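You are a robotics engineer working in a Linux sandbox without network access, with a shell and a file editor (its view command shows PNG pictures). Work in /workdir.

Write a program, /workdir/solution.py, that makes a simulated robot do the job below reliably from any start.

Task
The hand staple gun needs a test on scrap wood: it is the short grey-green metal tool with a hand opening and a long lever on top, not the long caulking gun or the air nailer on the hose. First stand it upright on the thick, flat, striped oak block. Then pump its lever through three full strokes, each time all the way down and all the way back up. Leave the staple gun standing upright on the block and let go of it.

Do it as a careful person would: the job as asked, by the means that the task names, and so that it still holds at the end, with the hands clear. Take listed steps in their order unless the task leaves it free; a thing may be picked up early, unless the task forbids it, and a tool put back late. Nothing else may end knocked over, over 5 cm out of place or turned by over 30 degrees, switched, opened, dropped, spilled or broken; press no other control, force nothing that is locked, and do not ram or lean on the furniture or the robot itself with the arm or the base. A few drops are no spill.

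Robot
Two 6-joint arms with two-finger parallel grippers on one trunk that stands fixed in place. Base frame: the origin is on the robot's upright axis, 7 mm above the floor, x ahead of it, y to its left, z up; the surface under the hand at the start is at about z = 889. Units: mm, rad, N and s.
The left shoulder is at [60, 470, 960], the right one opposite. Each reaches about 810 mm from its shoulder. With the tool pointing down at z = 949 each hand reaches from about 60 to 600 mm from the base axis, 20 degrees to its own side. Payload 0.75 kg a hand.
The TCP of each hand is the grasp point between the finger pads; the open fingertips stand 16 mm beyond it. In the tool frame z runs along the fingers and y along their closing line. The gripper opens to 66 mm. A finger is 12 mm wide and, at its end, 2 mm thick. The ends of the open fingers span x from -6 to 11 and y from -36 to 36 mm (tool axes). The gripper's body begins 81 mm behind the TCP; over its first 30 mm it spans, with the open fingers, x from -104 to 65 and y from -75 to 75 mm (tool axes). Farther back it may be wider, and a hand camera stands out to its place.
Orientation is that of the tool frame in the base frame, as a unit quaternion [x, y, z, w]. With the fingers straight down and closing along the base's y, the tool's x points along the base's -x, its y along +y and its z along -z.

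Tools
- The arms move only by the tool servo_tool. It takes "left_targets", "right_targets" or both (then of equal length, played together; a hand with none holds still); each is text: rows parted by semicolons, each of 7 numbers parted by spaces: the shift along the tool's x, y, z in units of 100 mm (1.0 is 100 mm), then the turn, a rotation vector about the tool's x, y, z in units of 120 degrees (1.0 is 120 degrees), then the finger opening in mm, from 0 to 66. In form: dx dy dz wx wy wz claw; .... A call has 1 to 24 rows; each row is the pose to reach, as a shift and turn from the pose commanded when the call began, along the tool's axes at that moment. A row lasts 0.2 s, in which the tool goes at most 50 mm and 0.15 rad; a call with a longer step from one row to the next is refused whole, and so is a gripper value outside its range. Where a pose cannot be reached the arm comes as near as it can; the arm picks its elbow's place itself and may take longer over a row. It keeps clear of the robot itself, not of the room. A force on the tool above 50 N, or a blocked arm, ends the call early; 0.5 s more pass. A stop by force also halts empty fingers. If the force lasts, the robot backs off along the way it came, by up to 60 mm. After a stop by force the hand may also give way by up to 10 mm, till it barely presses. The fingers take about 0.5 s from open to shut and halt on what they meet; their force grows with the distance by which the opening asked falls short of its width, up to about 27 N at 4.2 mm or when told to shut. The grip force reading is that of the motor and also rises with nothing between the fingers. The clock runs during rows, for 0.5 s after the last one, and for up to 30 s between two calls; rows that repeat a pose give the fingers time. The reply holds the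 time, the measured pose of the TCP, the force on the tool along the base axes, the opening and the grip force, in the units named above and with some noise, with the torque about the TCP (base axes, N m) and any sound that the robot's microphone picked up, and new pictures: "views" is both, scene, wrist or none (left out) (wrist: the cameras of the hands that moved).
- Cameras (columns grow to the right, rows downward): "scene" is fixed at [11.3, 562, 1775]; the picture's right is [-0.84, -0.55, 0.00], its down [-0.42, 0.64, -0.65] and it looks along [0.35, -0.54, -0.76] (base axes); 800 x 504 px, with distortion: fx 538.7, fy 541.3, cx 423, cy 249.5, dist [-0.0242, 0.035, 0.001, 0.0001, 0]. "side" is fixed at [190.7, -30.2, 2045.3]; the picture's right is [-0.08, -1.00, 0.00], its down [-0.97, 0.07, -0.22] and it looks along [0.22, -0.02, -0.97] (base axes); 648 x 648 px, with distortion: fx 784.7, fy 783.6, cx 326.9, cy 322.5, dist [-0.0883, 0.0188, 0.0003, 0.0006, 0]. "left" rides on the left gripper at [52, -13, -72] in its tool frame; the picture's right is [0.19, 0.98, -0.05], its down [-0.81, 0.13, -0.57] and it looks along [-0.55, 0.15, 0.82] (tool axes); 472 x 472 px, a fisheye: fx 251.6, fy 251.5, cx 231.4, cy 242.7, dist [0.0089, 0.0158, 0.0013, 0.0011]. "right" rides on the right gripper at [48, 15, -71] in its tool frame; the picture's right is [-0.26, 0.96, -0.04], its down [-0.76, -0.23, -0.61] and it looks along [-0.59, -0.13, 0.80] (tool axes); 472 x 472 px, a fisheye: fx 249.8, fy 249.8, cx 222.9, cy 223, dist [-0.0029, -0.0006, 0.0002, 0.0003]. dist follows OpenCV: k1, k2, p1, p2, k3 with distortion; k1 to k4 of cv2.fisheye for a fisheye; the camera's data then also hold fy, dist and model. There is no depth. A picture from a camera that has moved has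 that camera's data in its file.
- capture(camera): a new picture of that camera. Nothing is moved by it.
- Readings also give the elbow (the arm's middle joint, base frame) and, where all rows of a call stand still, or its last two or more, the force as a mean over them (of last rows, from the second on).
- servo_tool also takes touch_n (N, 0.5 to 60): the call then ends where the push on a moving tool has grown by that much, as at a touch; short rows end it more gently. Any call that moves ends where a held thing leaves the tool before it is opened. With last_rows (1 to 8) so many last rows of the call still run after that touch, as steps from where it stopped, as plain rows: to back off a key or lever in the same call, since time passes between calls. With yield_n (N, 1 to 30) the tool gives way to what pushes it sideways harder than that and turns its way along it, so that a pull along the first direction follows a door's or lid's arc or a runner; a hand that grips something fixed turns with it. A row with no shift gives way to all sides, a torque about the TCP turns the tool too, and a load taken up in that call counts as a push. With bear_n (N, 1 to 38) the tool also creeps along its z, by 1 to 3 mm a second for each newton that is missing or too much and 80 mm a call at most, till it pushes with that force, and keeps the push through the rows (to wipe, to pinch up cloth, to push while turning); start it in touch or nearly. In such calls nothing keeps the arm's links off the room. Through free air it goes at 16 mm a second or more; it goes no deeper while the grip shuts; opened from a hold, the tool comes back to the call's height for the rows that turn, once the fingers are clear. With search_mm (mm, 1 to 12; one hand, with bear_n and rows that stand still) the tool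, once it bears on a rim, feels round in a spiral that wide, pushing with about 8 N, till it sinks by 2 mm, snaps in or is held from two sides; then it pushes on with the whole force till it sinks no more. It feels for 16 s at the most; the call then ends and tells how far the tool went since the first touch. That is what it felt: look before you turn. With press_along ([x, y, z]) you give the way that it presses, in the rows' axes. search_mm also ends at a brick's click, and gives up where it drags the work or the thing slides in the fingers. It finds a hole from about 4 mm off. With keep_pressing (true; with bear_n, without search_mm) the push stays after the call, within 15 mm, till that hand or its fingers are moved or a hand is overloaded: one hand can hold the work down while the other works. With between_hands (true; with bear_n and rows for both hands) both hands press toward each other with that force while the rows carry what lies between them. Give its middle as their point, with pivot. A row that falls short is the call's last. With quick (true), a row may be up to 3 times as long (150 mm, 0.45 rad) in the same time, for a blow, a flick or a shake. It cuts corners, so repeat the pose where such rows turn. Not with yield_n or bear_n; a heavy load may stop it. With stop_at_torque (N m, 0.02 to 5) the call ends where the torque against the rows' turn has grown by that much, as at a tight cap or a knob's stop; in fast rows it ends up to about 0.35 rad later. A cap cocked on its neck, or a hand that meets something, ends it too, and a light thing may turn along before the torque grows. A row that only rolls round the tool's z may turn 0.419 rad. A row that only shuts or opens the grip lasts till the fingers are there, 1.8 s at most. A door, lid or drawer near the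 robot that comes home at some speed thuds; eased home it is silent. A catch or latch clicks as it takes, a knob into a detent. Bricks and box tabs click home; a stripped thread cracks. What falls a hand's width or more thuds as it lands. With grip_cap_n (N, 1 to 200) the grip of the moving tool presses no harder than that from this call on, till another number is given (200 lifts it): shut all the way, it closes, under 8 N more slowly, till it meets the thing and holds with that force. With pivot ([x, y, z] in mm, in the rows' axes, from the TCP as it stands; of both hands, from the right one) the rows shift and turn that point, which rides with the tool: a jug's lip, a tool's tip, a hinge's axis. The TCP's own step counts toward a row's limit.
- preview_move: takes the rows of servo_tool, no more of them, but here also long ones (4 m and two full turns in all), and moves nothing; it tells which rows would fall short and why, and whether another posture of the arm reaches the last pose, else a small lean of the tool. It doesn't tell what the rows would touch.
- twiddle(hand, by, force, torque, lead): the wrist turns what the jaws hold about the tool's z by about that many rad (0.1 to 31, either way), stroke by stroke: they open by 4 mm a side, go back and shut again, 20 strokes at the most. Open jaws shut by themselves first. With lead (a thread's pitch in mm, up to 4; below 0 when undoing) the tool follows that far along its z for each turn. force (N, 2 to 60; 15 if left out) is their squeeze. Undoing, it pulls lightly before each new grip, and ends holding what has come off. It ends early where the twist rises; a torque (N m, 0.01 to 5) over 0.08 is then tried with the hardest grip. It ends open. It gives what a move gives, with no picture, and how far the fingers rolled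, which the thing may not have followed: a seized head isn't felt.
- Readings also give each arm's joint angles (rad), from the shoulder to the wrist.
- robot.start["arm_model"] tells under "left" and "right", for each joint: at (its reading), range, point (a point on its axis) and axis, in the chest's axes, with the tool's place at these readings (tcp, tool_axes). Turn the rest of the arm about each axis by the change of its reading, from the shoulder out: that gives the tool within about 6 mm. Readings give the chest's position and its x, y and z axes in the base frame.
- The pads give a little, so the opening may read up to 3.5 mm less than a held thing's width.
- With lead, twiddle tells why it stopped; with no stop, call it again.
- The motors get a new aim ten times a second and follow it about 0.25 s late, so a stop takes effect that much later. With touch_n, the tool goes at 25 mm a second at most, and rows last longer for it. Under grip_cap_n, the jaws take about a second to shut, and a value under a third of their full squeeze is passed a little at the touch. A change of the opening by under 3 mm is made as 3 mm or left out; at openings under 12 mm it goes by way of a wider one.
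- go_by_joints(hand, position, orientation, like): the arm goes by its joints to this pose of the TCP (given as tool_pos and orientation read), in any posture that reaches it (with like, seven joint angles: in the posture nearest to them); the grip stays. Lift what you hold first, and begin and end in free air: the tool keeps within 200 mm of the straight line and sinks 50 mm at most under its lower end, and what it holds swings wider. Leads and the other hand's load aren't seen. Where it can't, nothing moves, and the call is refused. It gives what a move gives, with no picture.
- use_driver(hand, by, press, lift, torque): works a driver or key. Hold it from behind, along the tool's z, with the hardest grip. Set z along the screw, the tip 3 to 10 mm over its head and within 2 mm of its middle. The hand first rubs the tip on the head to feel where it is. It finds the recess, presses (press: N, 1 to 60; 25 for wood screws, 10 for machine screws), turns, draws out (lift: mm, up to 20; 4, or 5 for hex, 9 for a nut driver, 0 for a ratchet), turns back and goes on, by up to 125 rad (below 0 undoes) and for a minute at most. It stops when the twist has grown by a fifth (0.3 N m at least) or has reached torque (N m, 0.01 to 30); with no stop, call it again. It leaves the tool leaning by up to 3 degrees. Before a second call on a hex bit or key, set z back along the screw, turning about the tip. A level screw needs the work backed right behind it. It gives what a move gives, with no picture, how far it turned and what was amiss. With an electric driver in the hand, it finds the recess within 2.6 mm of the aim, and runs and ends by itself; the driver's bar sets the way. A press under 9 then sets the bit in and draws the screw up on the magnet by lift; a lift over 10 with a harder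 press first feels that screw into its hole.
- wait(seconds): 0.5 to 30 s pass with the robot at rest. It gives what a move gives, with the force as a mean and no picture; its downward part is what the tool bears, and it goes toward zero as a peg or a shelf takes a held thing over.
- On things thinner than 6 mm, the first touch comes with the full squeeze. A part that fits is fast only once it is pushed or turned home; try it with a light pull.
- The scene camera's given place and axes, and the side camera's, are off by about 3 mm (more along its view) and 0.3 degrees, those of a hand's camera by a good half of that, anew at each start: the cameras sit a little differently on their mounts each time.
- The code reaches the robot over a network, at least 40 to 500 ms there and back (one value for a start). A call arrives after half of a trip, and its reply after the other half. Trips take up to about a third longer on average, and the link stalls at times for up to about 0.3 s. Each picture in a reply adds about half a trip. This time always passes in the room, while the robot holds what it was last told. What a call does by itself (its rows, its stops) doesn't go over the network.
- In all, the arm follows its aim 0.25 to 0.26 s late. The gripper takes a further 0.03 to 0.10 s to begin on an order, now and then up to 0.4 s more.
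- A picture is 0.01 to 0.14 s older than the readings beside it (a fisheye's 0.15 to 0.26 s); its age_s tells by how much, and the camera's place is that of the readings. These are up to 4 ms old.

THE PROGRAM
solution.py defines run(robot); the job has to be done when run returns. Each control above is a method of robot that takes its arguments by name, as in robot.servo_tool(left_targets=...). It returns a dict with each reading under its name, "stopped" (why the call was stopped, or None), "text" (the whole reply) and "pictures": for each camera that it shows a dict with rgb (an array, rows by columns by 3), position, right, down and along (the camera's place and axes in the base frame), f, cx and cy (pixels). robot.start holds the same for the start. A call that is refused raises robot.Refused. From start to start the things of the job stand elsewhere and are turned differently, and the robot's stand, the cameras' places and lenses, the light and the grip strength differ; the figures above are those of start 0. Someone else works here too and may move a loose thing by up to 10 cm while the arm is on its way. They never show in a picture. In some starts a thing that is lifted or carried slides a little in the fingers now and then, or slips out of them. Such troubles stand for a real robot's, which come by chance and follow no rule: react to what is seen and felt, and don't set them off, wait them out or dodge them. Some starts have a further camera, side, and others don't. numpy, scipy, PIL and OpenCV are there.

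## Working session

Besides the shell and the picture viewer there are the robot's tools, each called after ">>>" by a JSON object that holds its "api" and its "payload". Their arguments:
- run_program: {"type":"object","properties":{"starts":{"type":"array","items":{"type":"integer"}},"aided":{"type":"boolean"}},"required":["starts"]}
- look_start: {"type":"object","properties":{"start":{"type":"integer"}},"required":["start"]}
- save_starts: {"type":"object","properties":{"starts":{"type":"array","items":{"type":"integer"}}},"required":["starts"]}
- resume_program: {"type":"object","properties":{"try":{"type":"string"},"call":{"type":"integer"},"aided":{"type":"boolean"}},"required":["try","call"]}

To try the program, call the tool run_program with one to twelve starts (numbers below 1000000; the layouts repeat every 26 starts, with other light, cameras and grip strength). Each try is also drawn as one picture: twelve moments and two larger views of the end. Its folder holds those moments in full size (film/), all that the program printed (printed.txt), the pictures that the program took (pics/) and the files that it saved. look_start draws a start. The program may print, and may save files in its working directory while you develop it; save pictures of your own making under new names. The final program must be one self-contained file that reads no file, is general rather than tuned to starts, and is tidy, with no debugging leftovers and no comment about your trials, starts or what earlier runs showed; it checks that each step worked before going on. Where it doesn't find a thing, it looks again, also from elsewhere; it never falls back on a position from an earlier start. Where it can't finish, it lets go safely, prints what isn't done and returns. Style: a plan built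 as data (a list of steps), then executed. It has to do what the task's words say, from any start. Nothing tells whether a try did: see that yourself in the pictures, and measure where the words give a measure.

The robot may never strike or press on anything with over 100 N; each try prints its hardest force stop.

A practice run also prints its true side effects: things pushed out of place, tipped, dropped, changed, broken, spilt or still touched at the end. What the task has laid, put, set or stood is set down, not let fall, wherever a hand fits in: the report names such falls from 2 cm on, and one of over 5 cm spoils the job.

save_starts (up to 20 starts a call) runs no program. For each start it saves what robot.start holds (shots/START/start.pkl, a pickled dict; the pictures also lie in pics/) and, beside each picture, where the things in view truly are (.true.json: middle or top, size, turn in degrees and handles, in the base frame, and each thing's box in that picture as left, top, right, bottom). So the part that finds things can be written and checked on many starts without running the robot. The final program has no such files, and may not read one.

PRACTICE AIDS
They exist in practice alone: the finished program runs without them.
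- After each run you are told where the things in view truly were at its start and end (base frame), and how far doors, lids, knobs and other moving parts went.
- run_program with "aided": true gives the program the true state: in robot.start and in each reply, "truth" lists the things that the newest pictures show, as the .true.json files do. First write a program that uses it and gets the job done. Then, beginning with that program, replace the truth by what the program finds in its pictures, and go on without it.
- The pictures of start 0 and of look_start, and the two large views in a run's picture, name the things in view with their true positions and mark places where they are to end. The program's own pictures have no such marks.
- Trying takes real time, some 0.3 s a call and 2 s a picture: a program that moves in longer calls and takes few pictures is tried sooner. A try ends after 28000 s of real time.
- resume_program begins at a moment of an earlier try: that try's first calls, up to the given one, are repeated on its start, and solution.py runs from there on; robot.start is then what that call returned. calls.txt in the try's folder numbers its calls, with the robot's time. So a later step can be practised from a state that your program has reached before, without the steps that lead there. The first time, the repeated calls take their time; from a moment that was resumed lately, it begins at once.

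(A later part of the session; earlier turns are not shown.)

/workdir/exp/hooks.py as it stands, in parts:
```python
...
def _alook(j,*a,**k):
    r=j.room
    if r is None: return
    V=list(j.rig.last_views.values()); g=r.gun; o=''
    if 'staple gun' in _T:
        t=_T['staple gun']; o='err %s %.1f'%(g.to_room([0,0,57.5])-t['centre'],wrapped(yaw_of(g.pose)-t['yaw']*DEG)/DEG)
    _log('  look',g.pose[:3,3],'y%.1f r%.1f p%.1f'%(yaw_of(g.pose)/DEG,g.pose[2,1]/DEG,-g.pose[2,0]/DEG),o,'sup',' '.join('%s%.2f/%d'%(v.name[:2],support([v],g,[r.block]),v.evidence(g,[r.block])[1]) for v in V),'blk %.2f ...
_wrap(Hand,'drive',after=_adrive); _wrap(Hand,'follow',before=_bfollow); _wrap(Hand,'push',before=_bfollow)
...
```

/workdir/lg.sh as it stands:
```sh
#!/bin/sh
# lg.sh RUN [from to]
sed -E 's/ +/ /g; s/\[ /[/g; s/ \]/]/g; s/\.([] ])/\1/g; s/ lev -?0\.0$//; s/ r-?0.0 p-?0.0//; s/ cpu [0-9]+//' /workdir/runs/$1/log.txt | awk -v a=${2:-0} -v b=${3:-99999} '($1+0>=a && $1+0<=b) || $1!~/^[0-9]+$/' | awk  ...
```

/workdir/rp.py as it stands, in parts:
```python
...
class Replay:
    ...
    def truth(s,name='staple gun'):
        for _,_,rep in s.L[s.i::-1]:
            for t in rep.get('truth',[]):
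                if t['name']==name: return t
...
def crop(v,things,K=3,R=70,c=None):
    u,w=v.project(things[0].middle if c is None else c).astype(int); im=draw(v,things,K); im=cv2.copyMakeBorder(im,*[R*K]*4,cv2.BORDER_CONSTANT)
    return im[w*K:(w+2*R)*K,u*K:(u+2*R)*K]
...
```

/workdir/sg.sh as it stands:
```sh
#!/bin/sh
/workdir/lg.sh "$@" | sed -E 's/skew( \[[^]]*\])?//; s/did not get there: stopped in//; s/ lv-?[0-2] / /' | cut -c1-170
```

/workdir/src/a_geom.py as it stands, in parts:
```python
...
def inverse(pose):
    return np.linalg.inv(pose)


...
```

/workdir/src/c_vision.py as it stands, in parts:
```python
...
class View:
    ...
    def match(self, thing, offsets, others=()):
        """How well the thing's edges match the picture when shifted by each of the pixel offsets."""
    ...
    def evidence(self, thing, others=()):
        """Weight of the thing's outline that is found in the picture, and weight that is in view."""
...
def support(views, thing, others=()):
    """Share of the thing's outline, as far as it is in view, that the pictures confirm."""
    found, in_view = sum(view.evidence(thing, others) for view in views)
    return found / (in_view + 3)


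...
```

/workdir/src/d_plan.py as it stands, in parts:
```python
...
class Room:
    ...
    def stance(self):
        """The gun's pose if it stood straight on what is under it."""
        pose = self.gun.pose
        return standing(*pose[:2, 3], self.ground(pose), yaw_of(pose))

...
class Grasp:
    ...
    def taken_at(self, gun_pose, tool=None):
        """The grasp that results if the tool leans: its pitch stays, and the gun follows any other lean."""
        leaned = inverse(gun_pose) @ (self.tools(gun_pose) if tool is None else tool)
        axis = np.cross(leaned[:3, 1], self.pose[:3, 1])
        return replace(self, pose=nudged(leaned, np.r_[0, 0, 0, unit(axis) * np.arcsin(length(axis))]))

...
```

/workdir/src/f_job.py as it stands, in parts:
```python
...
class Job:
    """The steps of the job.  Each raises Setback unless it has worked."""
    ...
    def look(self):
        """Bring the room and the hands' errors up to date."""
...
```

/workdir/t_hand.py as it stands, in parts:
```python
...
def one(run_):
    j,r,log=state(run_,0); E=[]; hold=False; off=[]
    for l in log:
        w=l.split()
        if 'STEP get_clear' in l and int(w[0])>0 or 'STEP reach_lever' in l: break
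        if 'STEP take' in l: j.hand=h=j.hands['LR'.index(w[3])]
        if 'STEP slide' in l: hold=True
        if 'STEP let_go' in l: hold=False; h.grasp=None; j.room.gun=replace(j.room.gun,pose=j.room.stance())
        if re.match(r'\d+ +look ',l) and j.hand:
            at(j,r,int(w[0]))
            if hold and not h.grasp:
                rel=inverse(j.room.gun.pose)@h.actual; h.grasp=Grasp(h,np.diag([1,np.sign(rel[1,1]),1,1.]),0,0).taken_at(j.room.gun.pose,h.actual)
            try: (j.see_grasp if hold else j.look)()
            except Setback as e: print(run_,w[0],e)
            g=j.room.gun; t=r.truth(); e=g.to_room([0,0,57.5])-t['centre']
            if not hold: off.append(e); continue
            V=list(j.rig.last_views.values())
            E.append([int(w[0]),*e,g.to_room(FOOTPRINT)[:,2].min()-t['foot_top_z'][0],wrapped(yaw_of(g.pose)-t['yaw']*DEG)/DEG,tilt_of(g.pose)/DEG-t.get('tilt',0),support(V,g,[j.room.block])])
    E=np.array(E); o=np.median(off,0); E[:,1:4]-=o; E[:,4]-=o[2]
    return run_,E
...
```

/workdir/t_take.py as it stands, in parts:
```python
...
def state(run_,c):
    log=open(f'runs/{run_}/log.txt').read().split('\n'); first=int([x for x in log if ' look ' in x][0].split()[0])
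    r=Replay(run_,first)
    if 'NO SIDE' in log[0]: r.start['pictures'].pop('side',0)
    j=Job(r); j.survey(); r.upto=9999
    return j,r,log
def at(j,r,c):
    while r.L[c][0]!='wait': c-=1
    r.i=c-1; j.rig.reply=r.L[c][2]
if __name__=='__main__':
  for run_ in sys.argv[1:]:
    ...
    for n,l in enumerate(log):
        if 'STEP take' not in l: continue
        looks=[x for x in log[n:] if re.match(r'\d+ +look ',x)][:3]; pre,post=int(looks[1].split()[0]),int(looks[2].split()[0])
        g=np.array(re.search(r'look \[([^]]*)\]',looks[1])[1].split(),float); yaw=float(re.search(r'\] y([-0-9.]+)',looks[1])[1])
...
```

>>> {"api": "run_program", "payload": {"starts": [633,646,647,627,635,640,628,644,631,637,659,672], "aided": true}}

```text
start 633: the program ran to its end; ended at 342 s after 303 calls; force stops 0; side effects: none; picture: runs/031_start633/film.png
truly, at the start (base frame, mm): staple gun middle [698.0, 216.0, 1037.0], turned -23.0 degrees; oak worktop offcut middle [688.0, -214.0, 995.0], turned 106.0 degrees; staple gun lever middle [671.0, 227.0, 1119.0], turned to -0.0 degrees (shut 0.0, open 24.0)
truly, at the end (base frame, mm): staple gun middle [674.0, -164.0, 1077.0], turned 44.0 degrees; oak worktop offcut middle [688.0, -214.0, 995.0], turned 106.0 degrees; staple gun lever middle [652.0, -184.0, 1159.0], turned to -0.0 degrees (shut 0.0, open 24.0)
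truly, parts that move: staple gun lever turns from 0 (shut) to 24 (open) degrees: -0 at the start, -0 to 24 on the way, -0 at the end; caulking gun trigger turns from 0 (shut) to 24 (open) degrees: -0 at the start, -0 to -0 on the way, -0 at the end; marking bench drawer slides from 0 (shut) to 343 (open) mm: 0 at the start, 0 to 0 on the way, 0 at the end; nailer safety nose slides from 0 (shut) to 9 (open) mm: -0 at the start, -0 to -0 on the way, -0 at the end; nailer magazine slides from 0 (shut) to 118 (open) mm: 0 at the start, 0 to 0 on the way, 0 at the end; nailer trigger slides from 0 (shut) to 8 (open) mm: -0 at the start, -0 to -0 on the way, -0 at the end; nailer magazine catch slides from 0 (shut) to 3 (open) mm: -0 at the start, -0 to -0 on the way, -0 at the end

start 646: the program ran to its end; ended at 394 s after 274 calls; force stops 0; side effects: none; picture: runs/031_start646/film.png
truly, at the start (base frame, mm): staple gun middle [653.0, 114.0, 928.0], turned 78.0 degrees; oak worktop offcut middle [501.0, -238.0, 887.0], turned 98.0 degrees; staple gun lever middle [647.0, 85.0, 1009.0], turned to -0.0 degrees (shut 0.0, open 24.0); caulking gun rod middle [472.0, 657.0, 895.0], slid to 0.0 (shut 0.0, open 143.0)
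truly, at the end (base frame, mm): staple gun middle [501.0, -248.0, 968.0], turned 135.0 degrees; oak worktop offcut middle [501.0, -238.0, 887.0], turned 98.0 degrees; staple gun lever middle [522.0, -268.0, 1049.0], turned to -0.0 degrees (shut 0.0, open 24.0)
truly, parts that move: staple gun lever turns from 0 (shut) to 24 (open) degrees: -0 at the start, -0 to 24 on the way, -0 at the end; caulking gun rod slides from 0 (shut) to 143 (open) mm: 0 at the start, 0 to 0 on the way, 0 at the end; nailer safety nose slides from 0 (shut) to 8 (open) mm: -0 at the start, -0 to -0 on the way, -0 at the end; marking bench drawer slides from 0 (shut) to 338 (open) mm: 0 at the start, 0 to 0 on the way, 0 at the end; nailer trigger slides from 0 (shut) to 7 (open) mm: -0 at the start, -0 to -0 on the way, -0 at the end; nailer magazine slides from 0 (shut) to 116 (open) mm: 0 at the start, 0 to 0 on the way, 0 at the end; nailer magazine catch slides from 0 (shut) to 3 (open) mm: -0 at the start, -0 to -0 on the way, -0 at the end; air coupler collar slides from 0 (shut) to 6 (open) mm: -0 at the start, -0 to -0 on the way, -0 at the end

start 647: the program ran to its end; ended at 346 s after 247 calls; force stops 0; side effects: none; picture: runs/031_start647/film.png
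truly, at the start (base frame, mm): staple gun middle [644.0, 231.0, 924.0], turned 92.0 degrees; oak worktop offcut middle [510.0, -197.0, 885.0], turned -92.0 degrees; staple gun lever middle [645.0, 202.0, 1004.0], turned to -0.0 degrees (shut 0.0, open 24.0)
truly, at the end (base frame, mm): staple gun middle [510.0, -208.0, 964.0], turned 125.0 degrees; oak worktop offcut middle [510.0, -197.0, 885.0], turned -92.0 degrees; staple gun lever middle [526.0, -232.0, 1043.0], turned to -0.0 degrees (shut 0.0, open 24.0)
truly, parts that move: staple gun lever turns from 0 (shut) to 24 (open) degrees: -0 at the start, -0 to 8.7 on the way, -0 at the end; caulking gun trigger turns from 0 (shut) to 24 (open) degrees: -0 at the start, -0 to -0 on the way, -0 at the end; marking bench drawer slides from 0 (shut) to 331 (open) mm: 0 at the start, 0 to 0 on the way, 0 at the end; iron heat dial turns from 0 (shut) to 270 (open) degrees: 0 at the start, 0 to 0 on the way, 0 at the end; nailer safety nose slides from 0 (shut) to 8 (open) mm: -0 at the start, -0 to -0 on the way, -0 at the end; nailer magazine slides from 0 (shut) to 114 (open) mm: 0 at the start, 0 to 0 on the way, 0 at the end; nailer magazine catch slides from 0 (shut) to 3 (open) mm: -0 at the start, -0 to -0 on the way, -0 at the end; nailer trigger slides from 0 (shut) to 7 (open) mm: -0 at the start, -0 to -0 on the way, -0 at the end

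start 627: the program ran to its end; ended at 363 s after 281 calls; force stops 0; side effects: none; picture: runs/031_start627/film.png
truly, at the start (base frame, mm): staple gun middle [643.0, 203.0, 821.0], turned 96.0 degrees; oak worktop offcut middle [484.0, -78.0, 785.0], turned 17.0 degrees; staple gun lever middle [645.0, 177.0, 893.0], turned to -0.0 degrees (shut 0.0, open 24.0)
truly, at the end (base frame, mm): staple gun middle [487.0, -88.0, 857.0], turned 32.0 degrees; oak worktop offcut middle [484.0, -78.0, 785.0], turned 17.0 degrees; staple gun lever middle [465.0, -101.0, 929.0], turned to -0.0 degrees (shut 0.0, open 24.0)
truly, parts that move: staple gun lever turns from 0 (shut) to 24 (open) degrees: -0 at the start, -0 to 24 on the way, -0 at the end; nailer safety nose slides from 0 (shut) to 8 (open) mm: -0 at the start, -0 to -0 on the way, -0 at the end; nailer magazine slides from 0 (shut) to 104 (open) mm: 0 at the start, 0 to 0 on the way, 0 at the end; nailer magazine catch slides from 0 (shut) to 3 (open) mm: -0 at the start, -0 to -0 on the way, -0 at the end; caulking gun trigger turns from 0 (shut) to 24 (open) degrees: -0 at the start, -0 to -0 on the way, -0 at the end; iron heat dial turns from 0 (shut) to 270 (open) degrees: 0 at the start, 0 to 0 on the way, 0 at the end; marking bench drawer slides from 0 (shut) to 302 (open) mm: 0 at the start, 0 to 0 on the way, 0 at the end; nailer trigger slides from 0 (shut) to 7 (open) mm: -0 at the start, -0 to -0 on the way, -0 at the end

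start 635: the program ran to its end; ended at 248 s after 225 calls; force stops 1, the hardest at 50 N; side effects: none; picture: runs/031_start635/film.png
truly, at the start (base frame, mm): staple gun middle [620.0, 208.0, 920.0], turned 88.0 degrees; oak worktop offcut middle [503.0, -86.0, 884.0], turned -94.0 degrees; staple gun lever middle [620.0, 182.0, 991.0], turned to -0.0 degrees (shut 0.0, open 24.0); nozzle cap middle [612.0, 366.0, 891.0], turned 24.0 degrees
truly, at the end (base frame, mm): staple gun middle [476.0, -77.0, 955.0], turned 98.0 degrees; oak worktop offcut middle [503.0, -86.0, 884.0], turned -94.0 degrees; staple gun lever middle [479.0, -103.0, 1026.0], turned to -0.0 degrees (shut 0.0, open 24.0)
truly, parts that move: staple gun lever turns from 0 (shut) to 24 (open) degrees: -0 at the start, -0 to 24 on the way, -0 at the end; caulking gun rod slides from 0 (shut) to 126 (open) mm: 0 at the start, 0 to 0 on the way, 0 at the end; iron heat dial turns from 0 (shut) to 270 (open) degrees: 0 at the start, 0 to 0 on the way, 0 at the end; marking bench drawer slides from 0 (shut) to 298 (open) mm: 0 at the start, 0 to 0 on the way, 0 at the end; nailer safety nose slides from 0 (shut) to 7 (open) mm: -0 at the start, -0 to -0 on the way, -0 at the end; caulking gun trigger turns from 0 (shut) to 24 (open) degrees: -0 at the start, -0 to -0 on the way, -0 at the end; nailer trigger slides from 0 (shut) to 7 (open) mm: -0 at the start, -0 to -0 on the way, -0 at the end; nailer magazine slides from 0 (shut) to 103 (open) mm: 0 at the start, 0 to 0 on the way, 0 at the end
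175 right 1 (right 50 N (the readings are f

start 640: the program ran to its end; ended at 242 s after 223 calls; force stops 0; side effects: none; picture: runs/031_start640/film.png
truly, at the start (base frame, mm): staple gun middle [483.0, 6.0, 1058.0], turned 44.0 degrees; oak worktop offcut middle [510.0, -358.0, 1017.0], turned 7.0 degrees; staple gun lever middle [462.0, -14.0, 1139.0], turned to -0.0 degrees (shut 0.0, open 24.0); caulking gun middle [649.0, 424.0, 1019.0], turned -1.0 degrees; caulking gun rod middle [605.0, 672.0, 1025.0], slid to 0.0 (shut 0.0, open 143.0); nozzle cap middle [595.0, 242.0, 1025.0], turned -1.0 degrees; caulking gun trigger middle [675.0, 534.0, 1016.0], turned to -0.0 degrees (shut 0.0, open 24.0); nailer safety nose middle [693.0, -335.0, 1029.0], slid to -0.0 (shut 0.0, open 9.0); tile wedge middle [468.0, 525.0, 756.0], turned -19.0 degrees; nailer magazine middle [732.0, -477.0, 1039.0], slid to 0.0 (shut 0.0, open 117.0); brad box middle [448.0, 621.0, 764.0], turned -92.0 degrees
truly, at the end (base frame, mm): staple gun middle [519.0, -384.0, 1098.0], turned -5.0 degrees; oak worktop offcut middle [510.0, -358.0, 1017.0], turned 7.0 degrees; staple gun lever middle [490.0, -382.0, 1180.0], turned to -0.0 degrees (shut 0.0, open 24.0); caulking gun middle [649.0, 424.0, 1019.0], turned -1.0 degrees; nozzle cap middle [595.0, 242.0, 1025.0], turned -1.0 degrees
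truly, parts that move: staple gun lever turns from 0 (shut) to 24 (open) degrees: -0 at the start, -0 to 24 on the way, -0 at the end; caulking gun rod slides from 0 (shut) to 143 (open) mm: 0 at the start, 0 to 0 on the way, 0 at the end; caulking gun trigger turns from 0 (shut) to 24 (open) degrees: -0 at the start, -0 to -0 on the way, -0 at the end; nailer safety nose slides from 0 (shut) to 9 (open) mm: -0 at the start, -0 to -0 on the way, -0 at the end; nailer magazine slides from 0 (shut) to 117 (open) mm: 0 at the start, 0 to 0 on the way, 0 at the end; marking bench drawer slides from 0 (shut) to 340 (open) mm: 0 at the start, 0 to 0 on the way, 0 at the end; nailer trigger slides from 0 (shut) to 7 (open) mm: -0 at the start, -0 to -0 on the way, -0 at the end; nailer magazine catch slides from 0 (shut) to 3 (open) mm: -0 at the start, -0 to -0 on the way, -0 at the end

start 628: the program ran to its end; ended at 299 s after 264 calls; force stops 0; side effects: none; picture: runs/031_start628/film.png
truly, at the start (base frame, mm): staple gun middle [566.0, 46.0, 858.0], turned -48.0 degrees; oak worktop offcut middle [526.0, -169.0, 821.0], turned 84.0 degrees; staple gun lever middle [548.0, 66.0, 932.0], turned to -0.0 degrees (shut 0.0, open 24.0)
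truly, at the end (base frame, mm): staple gun middle [523.0, -150.0, 895.0], turned -111.0 degrees; oak worktop offcut middle [526.0, -169.0, 821.0], turned 84.0 degrees; staple gun lever middle [533.0, -125.0, 968.0], turned to -0.0 degrees (shut 0.0, open 24.0)
truly, parts that move: staple gun lever turns from 0 (shut) to 24 (open) degrees: -0 at the start, -0 to 24 on the way, -0 at the end; nailer safety nose slides from 0 (shut) to 8 (open) mm: -0 at the start, -0 to -0 on the way, -0 at the end; marking bench drawer slides from 0 (shut) to 307 (open) mm: 0 at the start, 0 to 0 on the way, 0 at the end; nailer trigger slides from 0 (shut) to 7 (open) mm: -0 at the start, -0 to -0 on the way, -0 at the end; nailer magazine slides from 0 (shut) to 106 (open) mm: 0 at the start, 0 to 0 on the way, 0 at the end; nailer magazine catch slides from 0 (shut) to 3 (open) mm: -0 at the start, -0 to -0 on the way, -0 at the end; samples bench drawer slides from 0 (shut) to 307 (open) mm: 45 at the start, 45 to 45 on the way, 45 at the end; air coupler collar slides from 0 (shut) to 6 (open) mm: -0 at the start, -0 to -0 on the way, -0 at the end

start 644: the program ran to its end; ended at 250 s after 185 calls; force stops 0; side effects: none; picture: runs/031_start644/film.png
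truly, at the start (base frame, mm): staple gun middle [542.0, 221.0, 1054.0], turned 125.0 degrees; oak worktop offcut middle [470.0, -161.0, 1014.0], turned 98.0 degrees; staple gun lever middle [559.0, 197.0, 1136.0], turned to -0.0 degrees (shut 0.0, open 24.0); nozzle cap middle [552.0, 428.0, 1022.0], turned 10.0 degrees; caulking gun middle [569.0, 617.0, 1016.0], turned 10.0 degrees; caulking gun trigger middle [574.0, 730.0, 1013.0], turned to -0.0 degrees (shut 0.0, open 24.0); nailer magazine middle [664.0, -283.0, 1036.0], slid to 0.0 (shut 0.0, open 117.0); nailer magazine catch middle [708.0, -350.0, 1036.0], slid to -0.0 (shut 0.0, open 3.0); caulking gun rod middle [478.0, 852.0, 1021.0], slid to 0.0 (shut 0.0, open 144.0)
truly, at the end (base frame, mm): staple gun middle [428.0, -149.0, 1095.0], turned 111.0 degrees; oak worktop offcut middle [470.0, -161.0, 1014.0], turned 98.0 degrees; staple gun lever middle [438.0, -176.0, 1176.0], turned to -0.0 degrees (shut 0.0, open 24.0); nozzle cap middle [552.0, 428.0, 1022.0], turned 10.0 degrees; caulking gun middle [569.0, 617.0, 1016.0], turned 10.0 degrees
truly, parts that move: staple gun lever turns from 0 (shut) to 24 (open) degrees: -0 at the start, -0 to 24 on the way, -0 at the end; caulking gun trigger turns from 0 (shut) to 24 (open) degrees: -0 at the start, -0 to -0 on the way, -0 at the end; nailer magazine slides from 0 (shut) to 117 (open) mm: 0 at the start, 0 to 0 on the way, 0 at the end; nailer magazine catch slides from 0 (shut) to 3 (open) mm: -0 at the start, -0 to -0 on the way, -0 at the end; caulking gun rod slides from 0 (shut) to 144 (open) mm: 0 at the start, 0 to 0 on the way, 0 at the end; marking bench drawer slides from 0 (shut) to 340 (open) mm: 0 at the start, 0 to 0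 on the way, 0 at the end; nailer safety nose slides from 0 (shut) to 9 (open) mm: -0 at the start, -0 to -0 on the way, -0 at the end; nailer trigger slides from 0 (shut) to 7 (open) mm: -0 at the start, -0 to -0 on the way, -0 at the end

start 631: the program ran to its end; ended at 512 s after 348 calls; force stops 0; side effects: none; picture: runs/031_start631/film.png
truly, at the start (base frame, mm): staple gun middle [470.0, 102.0, 1026.0], turned 26.0 degrees; oak worktop offcut middle [440.0, -208.0, 985.0], turned -120.0 degrees; staple gun lever middle [444.0, 89.0, 1108.0], turned to -0.0 degrees (shut 0.0, open 24.0); caulking gun middle [626.0, 512.0, 988.0], turned 2.0 degrees; nozzle cap middle [581.0, 327.0, 994.0], turned 2.0 degrees; nailer magazine middle [640.0, -398.0, 1008.0], slid to 0.0 (shut 0.0, open 117.0); nailer magazine catch middle [678.0, -468.0, 1008.0], slid to -0.0 (shut 0.0, open 3.0); nailer safety nose middle [613.0, -253.0, 997.0], slid to -0.0 (shut 0.0, open 9.0); caulking gun trigger middle [647.0, 623.0, 985.0], turned to -0.0 degrees (shut 0.0, open 24.0); caulking gun rod middle [570.0, 757.0, 993.0], slid to 0.0 (shut 0.0, open 144.0)
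truly, at the end (base frame, mm): staple gun middle [407.0, -174.0, 1067.0], turned -122.0 degrees; oak worktop offcut middle [441.0, -208.0, 985.0], turned -120.0 degrees; staple gun lever middle [422.0, -149.0, 1148.0], turned to -0.0 degrees (shut 0.0, open 24.0); nozzle cap middle [581.0, 327.0, 994.0], turned 2.0 degrees; nailer magazine middle [640.0, -398.0, 1008.0], slid to 0.0 (shut 0.0, open 117.0); caulking gun middle [626.0, 512.0, 988.0], turned 2.0 degrees
truly, parts that move: staple gun lever turns from 0 (shut) to 24 (open) degrees: -0 at the start, -0 to 24 on the way, -0 at the end; nailer magazine slides from 0 (shut) to 117 (open) mm: 0 at the start, 0 to 0 on the way, 0 at the end; nailer magazine catch slides from 0 (shut) to 3 (open) mm: -0 at the start, -0 to -0 on the way, -0 at the end; nailer safety nose slides from 0 (shut) to 9 (open) mm: -0 at the start, -0 to -0 on the way, -0 at the end; caulking gun trigger turns from 0 (shut) to 24 (open) degrees: -0 at the start, -0 to -0 on the way, -0 at the end; caulking gun rod slides from 0 (shut) to 144 (open) mm: 0 at the start, 0 to 0 on the way, 0 at the end; marking bench drawer slides from 0 (shut) to 341 (open) mm: 0 at the start, 0 to 0 on the way, 0 at the end; nailer trigger slides from 0 (shut) to 7 (open) mm: -0 at the start, -0 to -0 on the way, -0 at the end
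93 look the block has been moved / 166 slide gun does not rest where it should

start 637: the program ran to its end; ended at 337 s after 220 calls; force stops 0; side effects: none; picture: runs/031_start637/film.png
truly, at the start (base frame, mm): staple gun middle [490.0, 433.0, 1055.0], turned 178.0 degrees; oak worktop offcut middle [449.0, -65.0, 1014.0], turned 100.0 degrees; staple gun lever middle [519.0, 432.0, 1135.0], turned to -0.0 degrees (shut 0.0, open 24.0); nozzle cap middle [579.0, 623.0, 1022.0], turned 40.0 degrees; caulking gun middle [501.0, 794.0, 1016.0], turned 40.0 degrees; plywood shelf middle [710.0, 478.0, 1064.0], turned -93.0 degrees; shelf cradle middle [710.0, 478.0, 1028.0], turned -93.0 degrees
truly, at the end (base frame, mm): staple gun middle [433.0, -73.0, 1094.0], turned 117.0 degrees; oak worktop offcut middle [449.0, -65.0, 1014.0], turned 100.0 degrees; staple gun lever middle [446.0, -99.0, 1175.0], turned to -0.0 degrees (shut 0.0, open 24.0)
truly, parts that move: staple gun lever turns from 0 (shut) to 24 (open) degrees: -0 at the start, -0 to 24 on the way, -0 at the end; caulking gun rod slides from 0 (shut) to 142 (open) mm: 0 at the start, 0 to 0 on the way, 0 at the end; caulking gun trigger turns from 0 (shut) to 24 (open) degrees: -0 at the start, -0 to -0 on the way, -0 at the end; nailer safety nose slides from 0 (shut) to 8 (open) mm: -0 at the start, -0 to -0 on the way, -0 at the end; marking bench drawer slides from 0 (shut) to 336 (open) mm: 0 at the start, 0 to 0 on the way, 0 at the end; nailer trigger slides from 0 (shut) to 7 (open) mm: -0 at the start, -0 to -0 on the way, -0 at the end; nailer magazine slides from 0 (shut) to 115 (open) mm: 0 at the start, 0 to 0 on the way, 0 at the end; nailer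 magazine catch slides from 0 (shut) to 3 (open) mm: -0 at the start, -0 to -0 on the way, -0 at the end
79 look gun or the block is not where it was / 83 look gun or the block is not where it was

start 659: the program ran to its end; ended at 356 s after 312 calls; force stops 0; side effects: none; picture: runs/031_start659/film.png
truly, at the start (base frame, mm): staple gun middle [698.0, 216.0, 1037.0], turned -23.0 degrees; oak worktop offcut middle [688.0, -214.0, 995.0], turned 106.0 degrees; staple gun lever middle [671.0, 227.0, 1119.0], turned to -0.0 degrees (shut 0.0, open 24.0)
truly, at the end (base frame, mm): staple gun middle [677.0, -174.0, 1077.0], turned 46.0 degrees; oak worktop offcut middle [688.0, -214.0, 995.0], turned 106.0 degrees; staple gun lever middle [656.0, -195.0, 1159.0], turned to -0.0 degrees (shut 0.0, open 24.0)
truly, parts that move: staple gun lever turns from 0 (shut) to 24 (open) degrees: -0 at the start, -0 to 24 on the way, -0 at the end; caulking gun trigger turns from 0 (shut) to 24 (open) degrees: -0 at the start, -0 to -0 on the way, -0 at the end; marking bench drawer slides from 0 (shut) to 343 (open) mm: 0 at the start, 0 to 0 on the way, 0 at the end; nailer safety nose slides from 0 (shut) to 9 (open) mm: -0 at the start, -0 to -0 on the way, -0 at the end; nailer magazine slides from 0 (shut) to 118 (open) mm: 0 at the start, 0 to 0 on the way, 0 at the end; nailer trigger slides from 0 (shut) to 8 (open) mm: -0 at the start, -0 to -0 on the way, -0 at the end; nailer magazine catch slides from 0 (shut) to 3 (open) mm: -0 at the start, -0 to -0 on the way, -0 at the end

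start 672: the program ran to its end; ended at 296 s after 271 calls; force stops 0; side effects: none; picture: runs/031_start672/film.png
truly, at the start (base frame, mm): staple gun middle [653.0, 114.0, 928.0], turned 78.0 degrees; oak worktop offcut middle [501.0, -238.0, 887.0], turned 98.0 degrees; staple gun lever middle [647.0, 85.0, 1009.0], turned to -0.0 degrees (shut 0.0, open 24.0); caulking gun rod middle [472.0, 657.0, 895.0], slid to 0.0 (shut 0.0, open 143.0)
truly, at the end (base frame, mm): staple gun middle [460.0, -245.0, 968.0], turned 98.0 degrees; oak worktop offcut middle [501.0, -238.0, 887.0], turned 98.0 degrees; staple gun lever middle [464.0, -274.0, 1049.0], turned to -0.0 degrees (shut 0.0, open 24.0)
truly, parts that move: staple gun lever turns from 0 (shut) to 24 (open) degrees: -0 at the start, -0 to 24 on the way, -0 at the end; caulking gun rod slides from 0 (shut) to 143 (open) mm: 0 at the start, 0 to 0 on the way, 0 at the end; marking bench drawer slides from 0 (shut) to 338 (open) mm: 0 at the start, 0 to 0 on the way, 0 at the end; nailer safety nose slides from 0 (shut) to 8 (open) mm: -0 at the start, -0 to -0 on the way, -0 at the end; iron heat dial turns from 0 (shut) to 270 (open) degrees: 0 at the start, 0 to 0 on the way, 0 at the end; nailer trigger slides from 0 (shut) to 7 (open) mm: -0 at the start, -0 to -0 on the way, -0 at the end; nailer magazine slides from 0 (shut) to 116 (open) mm: 0 at the start, 0 to 0 on the way, 0 at the end; nailer magazine catch slides from 0 (shut) to 3 (open) mm: -0 at the start, -0 to -0 on the way, -0 at the end
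```

```bash
cd /workdir && python chk.py '031*'
```

```text
031_start627 t360 peaks [24.0, 24.0, 24.0] F45 margin 39 tilt end 0 max 3 hi 54 takes 3 surveys 1 side 
031_start628 t298 peaks [24.0, 24.0, 24.0] F40 margin 21 tilt end 0 max 3 hi 58 takes 2 surveys 1 side 
031_start631 t510 peaks [24.0, 24.0, 24.0] F42 margin 32 tilt end 0 max 14 hi 56 takes 4 surveys 3  
031_start633 t341 peaks [24.0, 24.0, 24.0] F41 margin 16 tilt end 0 max 5 hi 64 takes 3 surveys 1 side 
031_start635 t247 peaks [24.0, 24.0, 24.0] F45 margin 31 tilt end 0 max 2 hi 54 takes 1 surveys 1 side 
031_start637 t335 peaks [24.0, 24.0, 24.0] F42 margin 38 tilt end 0 max 9 hi 59 takes 1 surveys 2  
031_start640 t241 peaks [24.0, 24.0, 24.0] F46 margin 37 tilt end 0 max 2 hi 60 takes 2 surveys 1  
031_start644 t248 peaks [24.0, 24.0, 24.0] F43 margin 26 tilt end 0 max 4 hi 55 takes 1 surveys 1  
031_start646 t392 peaks [24.0, 24.0, 24.0] F47 margin 35 tilt end 0 max 9 hi 61 takes 3 surveys 1  
031_start647 t344 peaks [6.1, 8.5, 8.7] F0 margin 36 tilt end 0 max 7 hi 62 takes 2 surveys 1  [(141, 'staple gun', 14)]
031_start659 t355 peaks [24.0, 24.0, 24.0] F42 margin 17 tilt end 0 max 3 hi 61 takes 3 surveys 1 side [(121, 'staple gun', 7)]
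031_start672 t295 peaks [24.0, 24.0, 24.0] F45 margin 43 tilt end 0 max 13 hi 58 takes 2 surveys 1 side 
```

```bash
cd /workdir; ./sg.sh 031_start631 66 112 | cut -c1-165; echo; ./sg.sh 031_start631 150 180 | cut -c1-165
```

```text
67 look [401.9 76.7 961.5] y-107.3 err [0.9 0.7 -3.2] -0.3 sup sc0.86/91 le0.66/66 ri0.81/74 blk 0.87  | T [401 76 1026] y-107.0 t0
68 mv r z1086.0 e-1,-2,1 d194 L32 F30,-4,7 g66 
69 mv r z1086.1 d195 L32 F21,-3,5 g25 
69 STEP slide [400.8 82.3 961.5 -108]
73 look [402.3 76.3 961.4] y-107.4 r0.6 p0.2 err [0.6 0.3 -3.3] -0.4 sup sc0.86/80 le0.58/54 ri0.79/54 blk 0.87  
73 STEP lift_over [511.7 -144.7 1001.8 -83.9]
74 mv r z1150.3 e-2,1,-3 d157 L26 F-36,3,-25 g25 | T [407 90 1085] y-108.0 t14
78 look [414.3 102.6 1022.5] y-107.8 r1.7 p13.3 err [1.3 -0.3 -2.9] -0.8 sup sc0.81/100 le0.59/54 ri0.79/71 blk 0.85  | T [407 90 1085] y-107.0 t14
79 mv r z1167.6 e-2,1,-3 d142 L26 F-36,3,-27 g25 | T [408 90 1102] y-108.0 t14
83 look [415.5 102.5 1039.7] y-108.4 r1.5 p13.3 err [1.4 -0.5 -2.7] -0.4 sup sc0.80/101 le0.60/52 ri0.81/67 blk 0.85  | T [408 90 1102] y-108.0 t13
84 mv r z1166.3 e-2,-1,-5 d141 L24 F-7,2,-8 g25 | T [444 46 1100] y-103.0 t12
88 look [448.4 58.1 1038.5] y-104.3 r0.4 p12.4 err [1.7 -1.7 -2.6] -1.3 sup sc0.78/101 le0.67/37 ri0.75/69 blk 0.77  | T [443 47 1101] y-103.0 t12
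89 mv r z1161.6 e-2,-1,-9 d138 L26 F-24,6,-21 g25 | T [477 -17 1096] y-97.0 t12
93 !! SETBACK in look the block has been moved
93 look [478 -4.7 1033.8] y-97.0 r-1.1 p11.2 err [0.8 0.3 -2.1] -1.0 sup sc0.83/92 le0.66/20 ri0.82/69 blk 0.73  | T [477 -17 1096] y-96.0 t12
93 STEP get_clear
97 look [479 -5.2 1033.7] y-97.2 r-0.6 p10.9 err [1.2 0.1 -2.1] -1.2 sup sc0.81/92 le0.65/20 ri0.84/71 blk 0.74  
97 STEP set_down
98 mv r z1154.7 e67,-17,-9 d137 L24 F-13,4,-13 g25 | T [505 -68 1087] y-97.0 t10
98 STEP lower [445.4 -118.3 1132.1 81.5]
99 mv r z1142.8 e75,-15,-2 d136 L17 F19,-4,9 g25 | T [509 -69 1074] y-96.0 t5
100 mv r z1138.6 e75,-16,0 d138 L15 F-29,7,-18 g25 | T [510 -72 1070] y-96.0 t3
101 mv r z1135.2 e80,-14,3 d140 L12 F29,-5,20 g25 | T [510 -72 1067] y-96.0 t4
102 mv r z1134.6 e81,-13,8 d142 L7 F27,-5,22 g25 | T [510 -71 1066] y-96.0 t4
106 look [511 -74.7 1004] y-95.9 r2.5 p-3.5 err [-1.2 0.3 -0.9] -0.9 sup sc0.64/87 le0.67/16 ri0.79/73 blk 0.76 lv4  | T [510 -71 1066] y-95.0 t4
110 look [511 -77.2 1002.5] y-96.2 r2.5 p-5.9 err [-1 0.3 -2.6] -1.2 sup sc0.69/87 le0.67/17 ri0.84/72 blk 0.76  
110 STEP set_down
111 mv r z1136.5 e34,1,1 d142 L16 F-11,7,-9 g25 | T [511 -79 1067] y-95.0 t4
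111 STEP lower [483.2 -106 1135 83.2]
112 mv r z1136.6 e34,1,6 d142 L10 F13,0,9 g25 

150 mv r z1260.3 e-1,-2,-2 d129 L8 F-24,5,-17 g66 | T [512 -90 1067] y-94.0 t0
154 look [511.8 -90.3 1001.8] y-93.9 err [-0.2 -0.3 -3.9] 0.1 sup sc0.85/106 le0.68/12 ri0.90/100 blk 0.85  
155 mv r z1174.9 e-4,2,8 d171 L18 F19,-5,10 g66 
156 mv r z1160.1 e-2,1,0 d172 L3 F3,-1,7 g66 
160 look [512.2 -90.3 1001.8] y-93.9 err [0.2 -0.3 -3.9] 0.1 sup sc0.86/87 le0.70/12 ri0.83/78 blk 0.84  
161 mv r z1127.6 e-1,0,1 d191 L25 F25,-8,6 g66 
162 mv r z1127.3 d192 L26 F10,-1,0 g27 | T [511 -90 1067] y-94.0 t1
162 STEP slide [402.6 -187.1 1001.8 -119.5]
166 look [512.9 -90.9 1002.2] y-94.0 r1.2 p0.3 err [0.6 -1.1 -3.5] -0.0 sup sc0.84/85 le0.72/12 ri0.88/57 blk 0.75  
166 !! SETBACK in slide the staple gun does not rest where it should
166 STEP get_clear
170 look [513.1 -91.2 1002.9] y-94.2 r1.3 p0.0 err [0.7 -1.1 -2.9] -0.2 sup sc0.85/85 le0.71/12 ri0.84/57 blk 0.75  
170 STEP set_down
171 mv r z1128.0 e23,0,-1 d191 L16 F3,3,0 g27 | T [512 -100 1067] y-94.0 t0
171 STEP lower [493.7 -124.5 1127.5 87.1]
172 mv r z1127.8 e23,-1,6 d191 L10 F22,-3,11 g27 | T [512 -101 1067] y-94.0 t0
173 mv r z1127.7 e22,-1,12 d193 L4 F21,-4,14 g27 | T [511 -101 1067] y-94.0 t0
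177 look [512.7 -102.2 1002.8] y-94.1 r0.4 p-0.1 err [1.3 -1.1 -3] -0.1 sup sc0.85/84 le0.70/12 ri0.84/59 blk 0.73  
```

```bash
cd /workdir && ./sg.sh 031_start637 55 100 | cut -c1-165
```

```text
55 mv l z1177.9 e-3,1,-3 d270 L20 F-16,3,-17 g26 | T [425 140 1117] y160.0 t5
59 look [420.4 141.6 1053.8] y159.6 r-0.7 p-6.3 err [1.4 -0.5 -3.3] -0.4 sup sc0.83/33 le0.44/40 ri0.74/8 blk 0.94  | T [425 139 1117] y160.0 t6
60 mv l z1179.0 e-3,-2,-4 d255 L24 F-19,0,-18 g26 | T [423 71 1114] y145.0 t7
64 look [418.1 73.9 1050.4] y138.3 r-0.7 p-7.1 err [0.2 -2.5 -3.8] -6.7 sup sc0.35/63 le0.83/36 ri0.61/15 blk 0.93 lv24  
65 mv l z1186.7 e-2,-2,-3 d253 L22 F-19,0,-19 g26 | T [425 70 1122] y145.0 t6
69 look [424.5 73.4 1061.2] y143.0 r-1.6 p-3.7 err [1.5 0.7 -1.7] -2.0 sup sc0.68/39 le0.57/10 ri0.72/11 blk 0.93  | T [425 69 1123] y145.0 t6
70 mv l z1182.0 e-3,-1,-5 d226 L26 F-23,-1,-19 g26 | T [426 4 1113] y131.0 t8
74 look [426.1 2.7 1065.7] y134.3 r-0.3 p-0.4 err [0.1 -0.9 11.9] 3.3 sup sc0.55/39 le0.48/9 ri0.43/28 blk 0.93  | T [426 3 1114] y131.0 t8
75 mv l z1181.4 e-3,0,-3 d172 L26 F-31,-3,-23 g26 | T [428 -64 1108] y117.0 t9
79 !! SETBACK in look the staple gun or the block is not where it was
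79 look [426.1 2.7 1065.7] y134.3 r-0.3 p-0.4 err [-1.9 67.1 17.9] 18.3 sup sc0.55/39 le0.48/9 ri0.43/28 blk 0.93  | T [428 -65 1108] y116.0 t9
79 STEP get_clear
83 !! SETBACK in look the staple gun or the block is not where it was
83 look [426.1 2.7 1065.7] y134.3 r-0.3 p-0.4 err [-1.9 67.1 17.9] 18.3 sup sc0.55/39 le0.48/9 ri0.43/28 blk 0.93  
83 STEP set_down
83 STEP lower [407.7 -41.5 1139.1 115.3]
84 mv l z1166.7 e1,1,-5 d177 L25 F12,1,3 g26 | T [431 -71 1097] y116.0 t2
85 mv l z1163.1 e4,1,2 d179 L19 F21,3,12 g26 | T [433 -75 1095] y116.0 t0
86 mv l z1163.1 e4,2,12 d182 L9 F19,3,15 g26 | T [433 -75 1094] y116.0 t0
87 mv l z1163.2 e4,2,18 d186 L2 F29,1,19 g26 
91 look [434.1 -76.2 1031.2] y116.5 r-0.0 p-0.3 err [1.2 -1.5 -2.6] 0.5 sup sc0.79/39 le0.27/14 ri0.80/61 blk 0.90  
91 STEP slide [434.3 -76.8 1029.6 116.5]
95 look [433.5 -73.9 1030.2] y115.4 r1.1 p-0.1 err [1.5 1.5 -3.6] -0.6 sup sc0.66/39 le0.52/17 ri0.84/61 blk 0.94  
95 STEP let_go
96 mv l z1143.3 d189 L9 F8,1,4 g66 
100 look [434.4 -75.6 1029.6] y116.0 err [1.4 -0.6 -4.1] 0.0 sup sc0.74/43 le0.66/33 ri0.81/61 blk 0.95  
```

```bash
cd /workdir && cat > t_blk.py <<'E'
# replay looks of a run, print block error
from t_take import *
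def one(run_,upto=9999,verbose=True,stop=None):
    j,r,log=state(run_,0); hold=False; h=None; E=[]
    for l in log:
        w=l.split()
        if not w or not w[0].isdigit(): continue
        if int(w[0])>upto or 'STEP get_clear' in l and int(w[0])>0 or 'STEP reach_lever' in l: break
        if 'STEP take' in l: j.hand=h=j.hands['LR'.index(w[3])]
        if 'STEP slide' in l: hold=True
        if 'STEP let_go' in l: hold=False; h.grasp=None; j.room.gun=replace(j.room.gun,pose=j.room.stance())
        if re.match(r'\d+ +look ',l) and j.hand:
            at(j,r,int(w[0]))
            if hold and not h.grasp:
                rel=inverse(j.room.gun.pose)@h.actual; h.grasp=Grasp(h,np.diag([1,np.sign(rel[1,1]),1,1.]),0,0).taken_at(j.room.gun.pose,h.actual)
            if int(w[0])==stop: return j,r
            try: (j.see_grasp if hold else j.look)()
            except Setback as e: print(run_,w[0],e)
            b=j.room.block; t=r.truth('oak worktop offcut'); V=list(j.rig.last_views.values())
            if verbose: print(w[0],b.middle-t['centre'],' '.join('%s%.2f/%d'%(v.name[:2],support([v],b,[j.room.gun]),v.evidence(b,[j.room.gun])[1]) for v in V))
    return j,r
if __name__=='__main__':
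    j,r=one(sys.argv[1],stop=int(sys.argv[2]))
    of=Job.fit
    def f(s,views,g,b):
        o=of(s,views,g,b); print('fit',b.middle,o[1].middle,o[2],' '.join('%s%.2f/%d'%(v.name[:2],support([v],o[1],[o[0]]),v.evidence(o[1],[o[0]])[1]) for v in views)); return o
    Job.fit=f; old=j.room.block
    with suppress(Setback): j.look()
    cv2.imwrite('v/a.png',np.hstack([cv2.resize(crop(v,[old,j.room.gun],2,90 if v.name!=j.hand.side else 200),(440,440),interpolation=cv2.INTER_AREA) for v in j.rig.last_views.values()]))
E
python t_blk.py 031_start631 93
```

```text
16 [ 0.66  0.21 -3.51] sc0.94/60 le0.00/0 ri0.91/46
21 [ 0.52  0.33 -3.51] sc0.94/60 le0.00/0 ri0.91/46
27 [ 0.6   0.28 -3.51] sc0.94/60 le0.00/0 ri0.91/46
37 [ 0.95  0.72 -3.51] sc0.93/60 le0.54/26 ri0.91/46
44 [ 1.08  0.77 -3.51] sc0.93/60 le0.48/28 ri0.91/46
49 [ 1.11  0.94 -3.51] sc0.93/60 le0.49/28 ri0.91/46
54 [ 1.4   1.17 -3.51] sc0.93/60 le0.43/36 ri0.91/46
62 [ 0.88  0.26 -3.51] sc0.93/60 le0.42/13 ri0.82/27
67 [ 1.06 -0.09 -3.51] sc0.93/60 le0.40/12 ri0.79/23
73 [ 1.02 -0.09 -3.51] sc0.94/60 le0.44/10 ri0.44/7
78 [ 1.35 -0.38 -3.51] sc0.94/60 le0.41/12 ri0.64/12
83 [ 1.51 -0.67 -3.51] sc0.93/60 le0.39/13 ri0.65/13
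88 [ 1.7  -0.65 -3.51] sc0.93/60 le0.42/19 ri0.48/21
fit [ 441.7  -208.65  981.49] [ 441.56 -208.46  981.49] [np.float64(0.7865611788792982), np.float64(0.7208984346653393)] sc0.93/55 le0.37/20 ri0.30/16
fit [ 441.5  -208.66  981.49] [ 441.31 -208.45  981.49] [np.float64(0.8060612430688677), np.float64(0.723168349981142)] sc0.93/55 le0.39/20 ri0.26/15
fit [ 441.7  -208.65  981.49] [ 441.56 -208.46  981.49] [np.float64(0.7865611788792982), np.float64(0.7208984346653393)] sc0.93/55 le0.37/20 ri0.30/16
```

View /workdir/v/a.png

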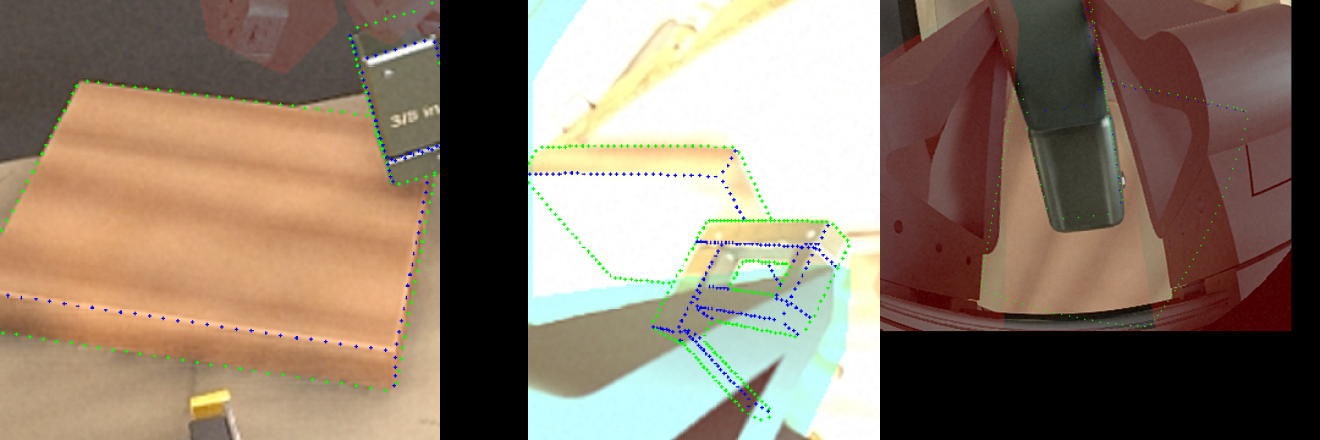

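```bash
cd /workdir && sed -n 1,135p src/b_arm.py
```

```text
# ---------------------------------------------------------------- the arms' build

SIDES = ("left", "right")
OPEN = 66.0
RESERVE = 12.0                          # by which the wrist stays short of the arm's full stretch


def frustum(first, second, count=(3, 3, 5)):
    """Points that fill the solid between two rectangles, each (x0, x1, y0, y1, z)."""
    return np.array([(x, y, z) for x0, x1, y0, y1, z in np.linspace(first, second, count[2])
                     for x, y in product(np.linspace(x0, x1, count[0]), np.linspace(y0, y1, count[1]))])


def finger_parts(opening):
    inner = opening / 2
    tip, knee = (-4, 9, inner, inner + 3, 16), (-16, 20, inner + 3, inner + 42, -40)
    root = (-20, 24, inner + 4, inner + 42, -81)
    return [part * [1, sign, 1] for sign in (-1, 1)
            for part in (frustum(tip, knee, (3, 2, 7)), frustum(knee, root, (4, 2, 4)))]


def corner_angle(first, second, opposite):
    """The angle between two sides of a triangle."""
    return np.arccos(np.clip((first ** 2 + second ** 2 - opposite ** 2) / (2 * first * second), -1, 1))


class Arm:
    """Kinematics and outline of one arm.  All its six angles count right-handed."""

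    def __init__(self, start, side):
        model = start["arm_model"][side]
        points = np.array(model["point"]) + start["chest position"]
        self.side = side
        self.shoulder = points[1]
        upper = points[3] - points[1]
        self.upper, self.fore = length(upper), length(points[5] - points[3])
        self.tool = length(np.array(model["tcp"]) - model["point"][5])
        outward = np.cross(model["axis"][1], UP)
        self.crook = np.arctan2(upper @ outward, upper[2]) - model["at"][1]
        self.limits = np.delete(np.array(model["range"]), 2, 0)
        self.signs = np.where([1, 0, 0, 1, 0, 1], np.sign(model["axis"][0][2]), 1)
        camera = inverse(self.pose(start)) @ camera_pose(start["pictures"][side])
        self.body = [place(camera, frustum((-10, 10, -10, 10, 0), (-10, 10, -10, 10, -20), (3, 3, 3))),
                     frustum((-25, 25, -75, 75, -81), (-25, 25, -75, 75, -105), (4, 11, 2)),
                     frustum((-30, 30, -35, 35, -105), (-30, 30, -35, 35, -220)),
                     frustum((-104, -58, -23, 23, -81), (-104, -25, -23, 23, -135), (8, 3, 5))]
        self.hull = np.vstack(finger_parts(OPEN) + self.body)

    def pose(self, reply):
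        pose = shift(*reply[self.side + "_tool_pos"])
        pose[:3, :3] = Rotation.from_quat(reply[self.side + "_orientation"]).as_matrix()
        return pose

    def angles(self, reply):
        return np.delete(reply[self.side + "_joint angles"], 2) * self.signs

    def frames(self, angles):
        """Poses of the upper arm, the forearm and the tool."""
        waist, lift, elbow, roll, bend, twist = np.moveaxis(angles, -1, 0)
        upper = shift(*self.shoulder) @ turn("z", waist) @ turn("y", lift + self.crook)
        fore = upper @ shift(z=self.upper) @ turn("y", elbow - self.crook)
        wrist = fore @ shift(z=self.fore) @ turn("z", roll) @ turn("y", bend) @ turn("z", twist)
        return upper, fore, wrist @ shift(z=self.tool)

    def to_wrist(self, poses):
        return poses[..., :3, 3] - self.tool * poses[..., :3, 2] - self.shoulder

    def solve(self, poses):
        """Joint angles for tool poses."""
        wrist = self.to_wrist(poses)
        a, b, span = self.upper, self.fore, length(wrist)
        waist, slope = np.arctan2(wrist[..., 1], wrist[..., 0]), np.arccos(wrist[..., 2] / span)
        lift = slope - corner_angle(a, span, b) - self.crook
        fore = slope + corner_angle(b, span, a)
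        rest = turn("y", -fore) @ turn("z", -waist) @ poses
        return np.stack([waist, lift, fore - lift, np.arctan2(rest[..., 1, 2], rest[..., 0, 2]), tilt_of(rest),
                         np.arctan2(rest[..., 2, 1], -rest[..., 2, 0])], -1)

    def within_reach(self, poses, reserve=RESERVE):
        """Tool poses leaned about the TCP just as far as the arm's length asks for, and that lean."""
        outward, along = poses[..., :3, 3] - self.shoulder, poses[..., :3, 2]
        allowed = corner_angle(length(outward), self.tool, self.upper + self.fore - reserve)
        lean = np.maximum(np.arccos(np.clip((unit(outward) * along).sum(-1), -1, 1)) - allowed, 0)
        turns = Rotation.from_rotvec((unit(np.cross(along, outward)) * lean[..., None]).reshape(-1, 3))
        leaned = poses.copy()
        leaned[..., :3, :3] = turns.as_matrix().reshape(*lean.shape, 3, 3) @ poses[..., :3, :3]
        return leaned, lean

    def lifted(self, pose, ways):
        """The tool pose moved up.  Where the arm is too short for that, it first leans and then draws in."""
        first = np.minimum(ways, 60)
        poses = shift(z=ways - first) @ self.within_reach(shift(z=first) @ pose)[0]
        wrist = self.to_wrist(poses)
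        level = wrist * [1, 1, 0]
        allowed = np.sqrt(np.maximum((self.upper + self.fore - RESERVE) ** 2 - wrist[..., 2] ** 2, 0))
        return shift(*(unit(level) * np.minimum(allowed - length(level), 0)[..., None]).T) @ poses

    def to_limit(self, angles):
        return np.minimum(angles - self.limits[:, 0], self.limits[:, 1] - angles).min(-1)

    def strain(self, poses):
        """The lean that tool poses need; infinite near a joint's limit or a straight wrist."""
        leaned, lean = self.within_reach(poses)
        angles = self.solve(leaned)
        return np.where((self.to_limit(angles) > 0.15) & (angles[..., 4] > 0.3), lean, np.inf)

    def with_shoulder_at(self, poses, lift):
        """Tool poses shifted outward or inward until the shoulder has that angle."""
        wrist = self.to_wrist(poses)
        level, rise = wrist * [1, 1, 0], wrist[..., 2] - self.upper * np.cos(lift + self.crook)
        reach = self.upper * np.sin(lift + self.crook) + np.sqrt(np.maximum(self.fore ** 2 - rise ** 2, 0))
        return shift(*(unit(level) * reach[..., None] - level).T) @ poses

    def leverage(self, poses):
        """The elbow's distance from the line from shoulder to TCP.

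        Where it is short, the joints' friction reads as a large force and may stop the arm."""
        span = np.minimum(length(self.to_wrist(poses)), self.upper + self.fore - RESERVE)
        reach, along = poses[..., :3, 3] - self.shoulder, poses[..., :3, 2]
        dip = np.arcsin(unit(reach - self.tool * along)[..., 2]) - np.arcsin(unit(reach)[..., 2])
        return self.upper * np.sin(corner_angle(self.upper, span, self.fore) + dip)

    def link_parts(self, angles):
        upper, fore, _ = self.frames(angles)
        return [place(frame, frustum((-28, 28, -32, 32, 0), (-28, 28, -32, 32, size), (2, 2, 9)))
                for frame, size in ((upper, self.upper), (fore, self.fore))]

    def visible_parts(self, reply, camera):
        """Convex pieces of the arm that may hide things from the named camera."""
        pose, fingers = self.pose(reply), finger_parts(reply[self.side + "_opening"])
        if camera == self.side:
            return [place(pose, part) for part in fingers]
        return [place(pose, part) for part in fingers + self.body] + self.link_parts(self.angles(reply))
```

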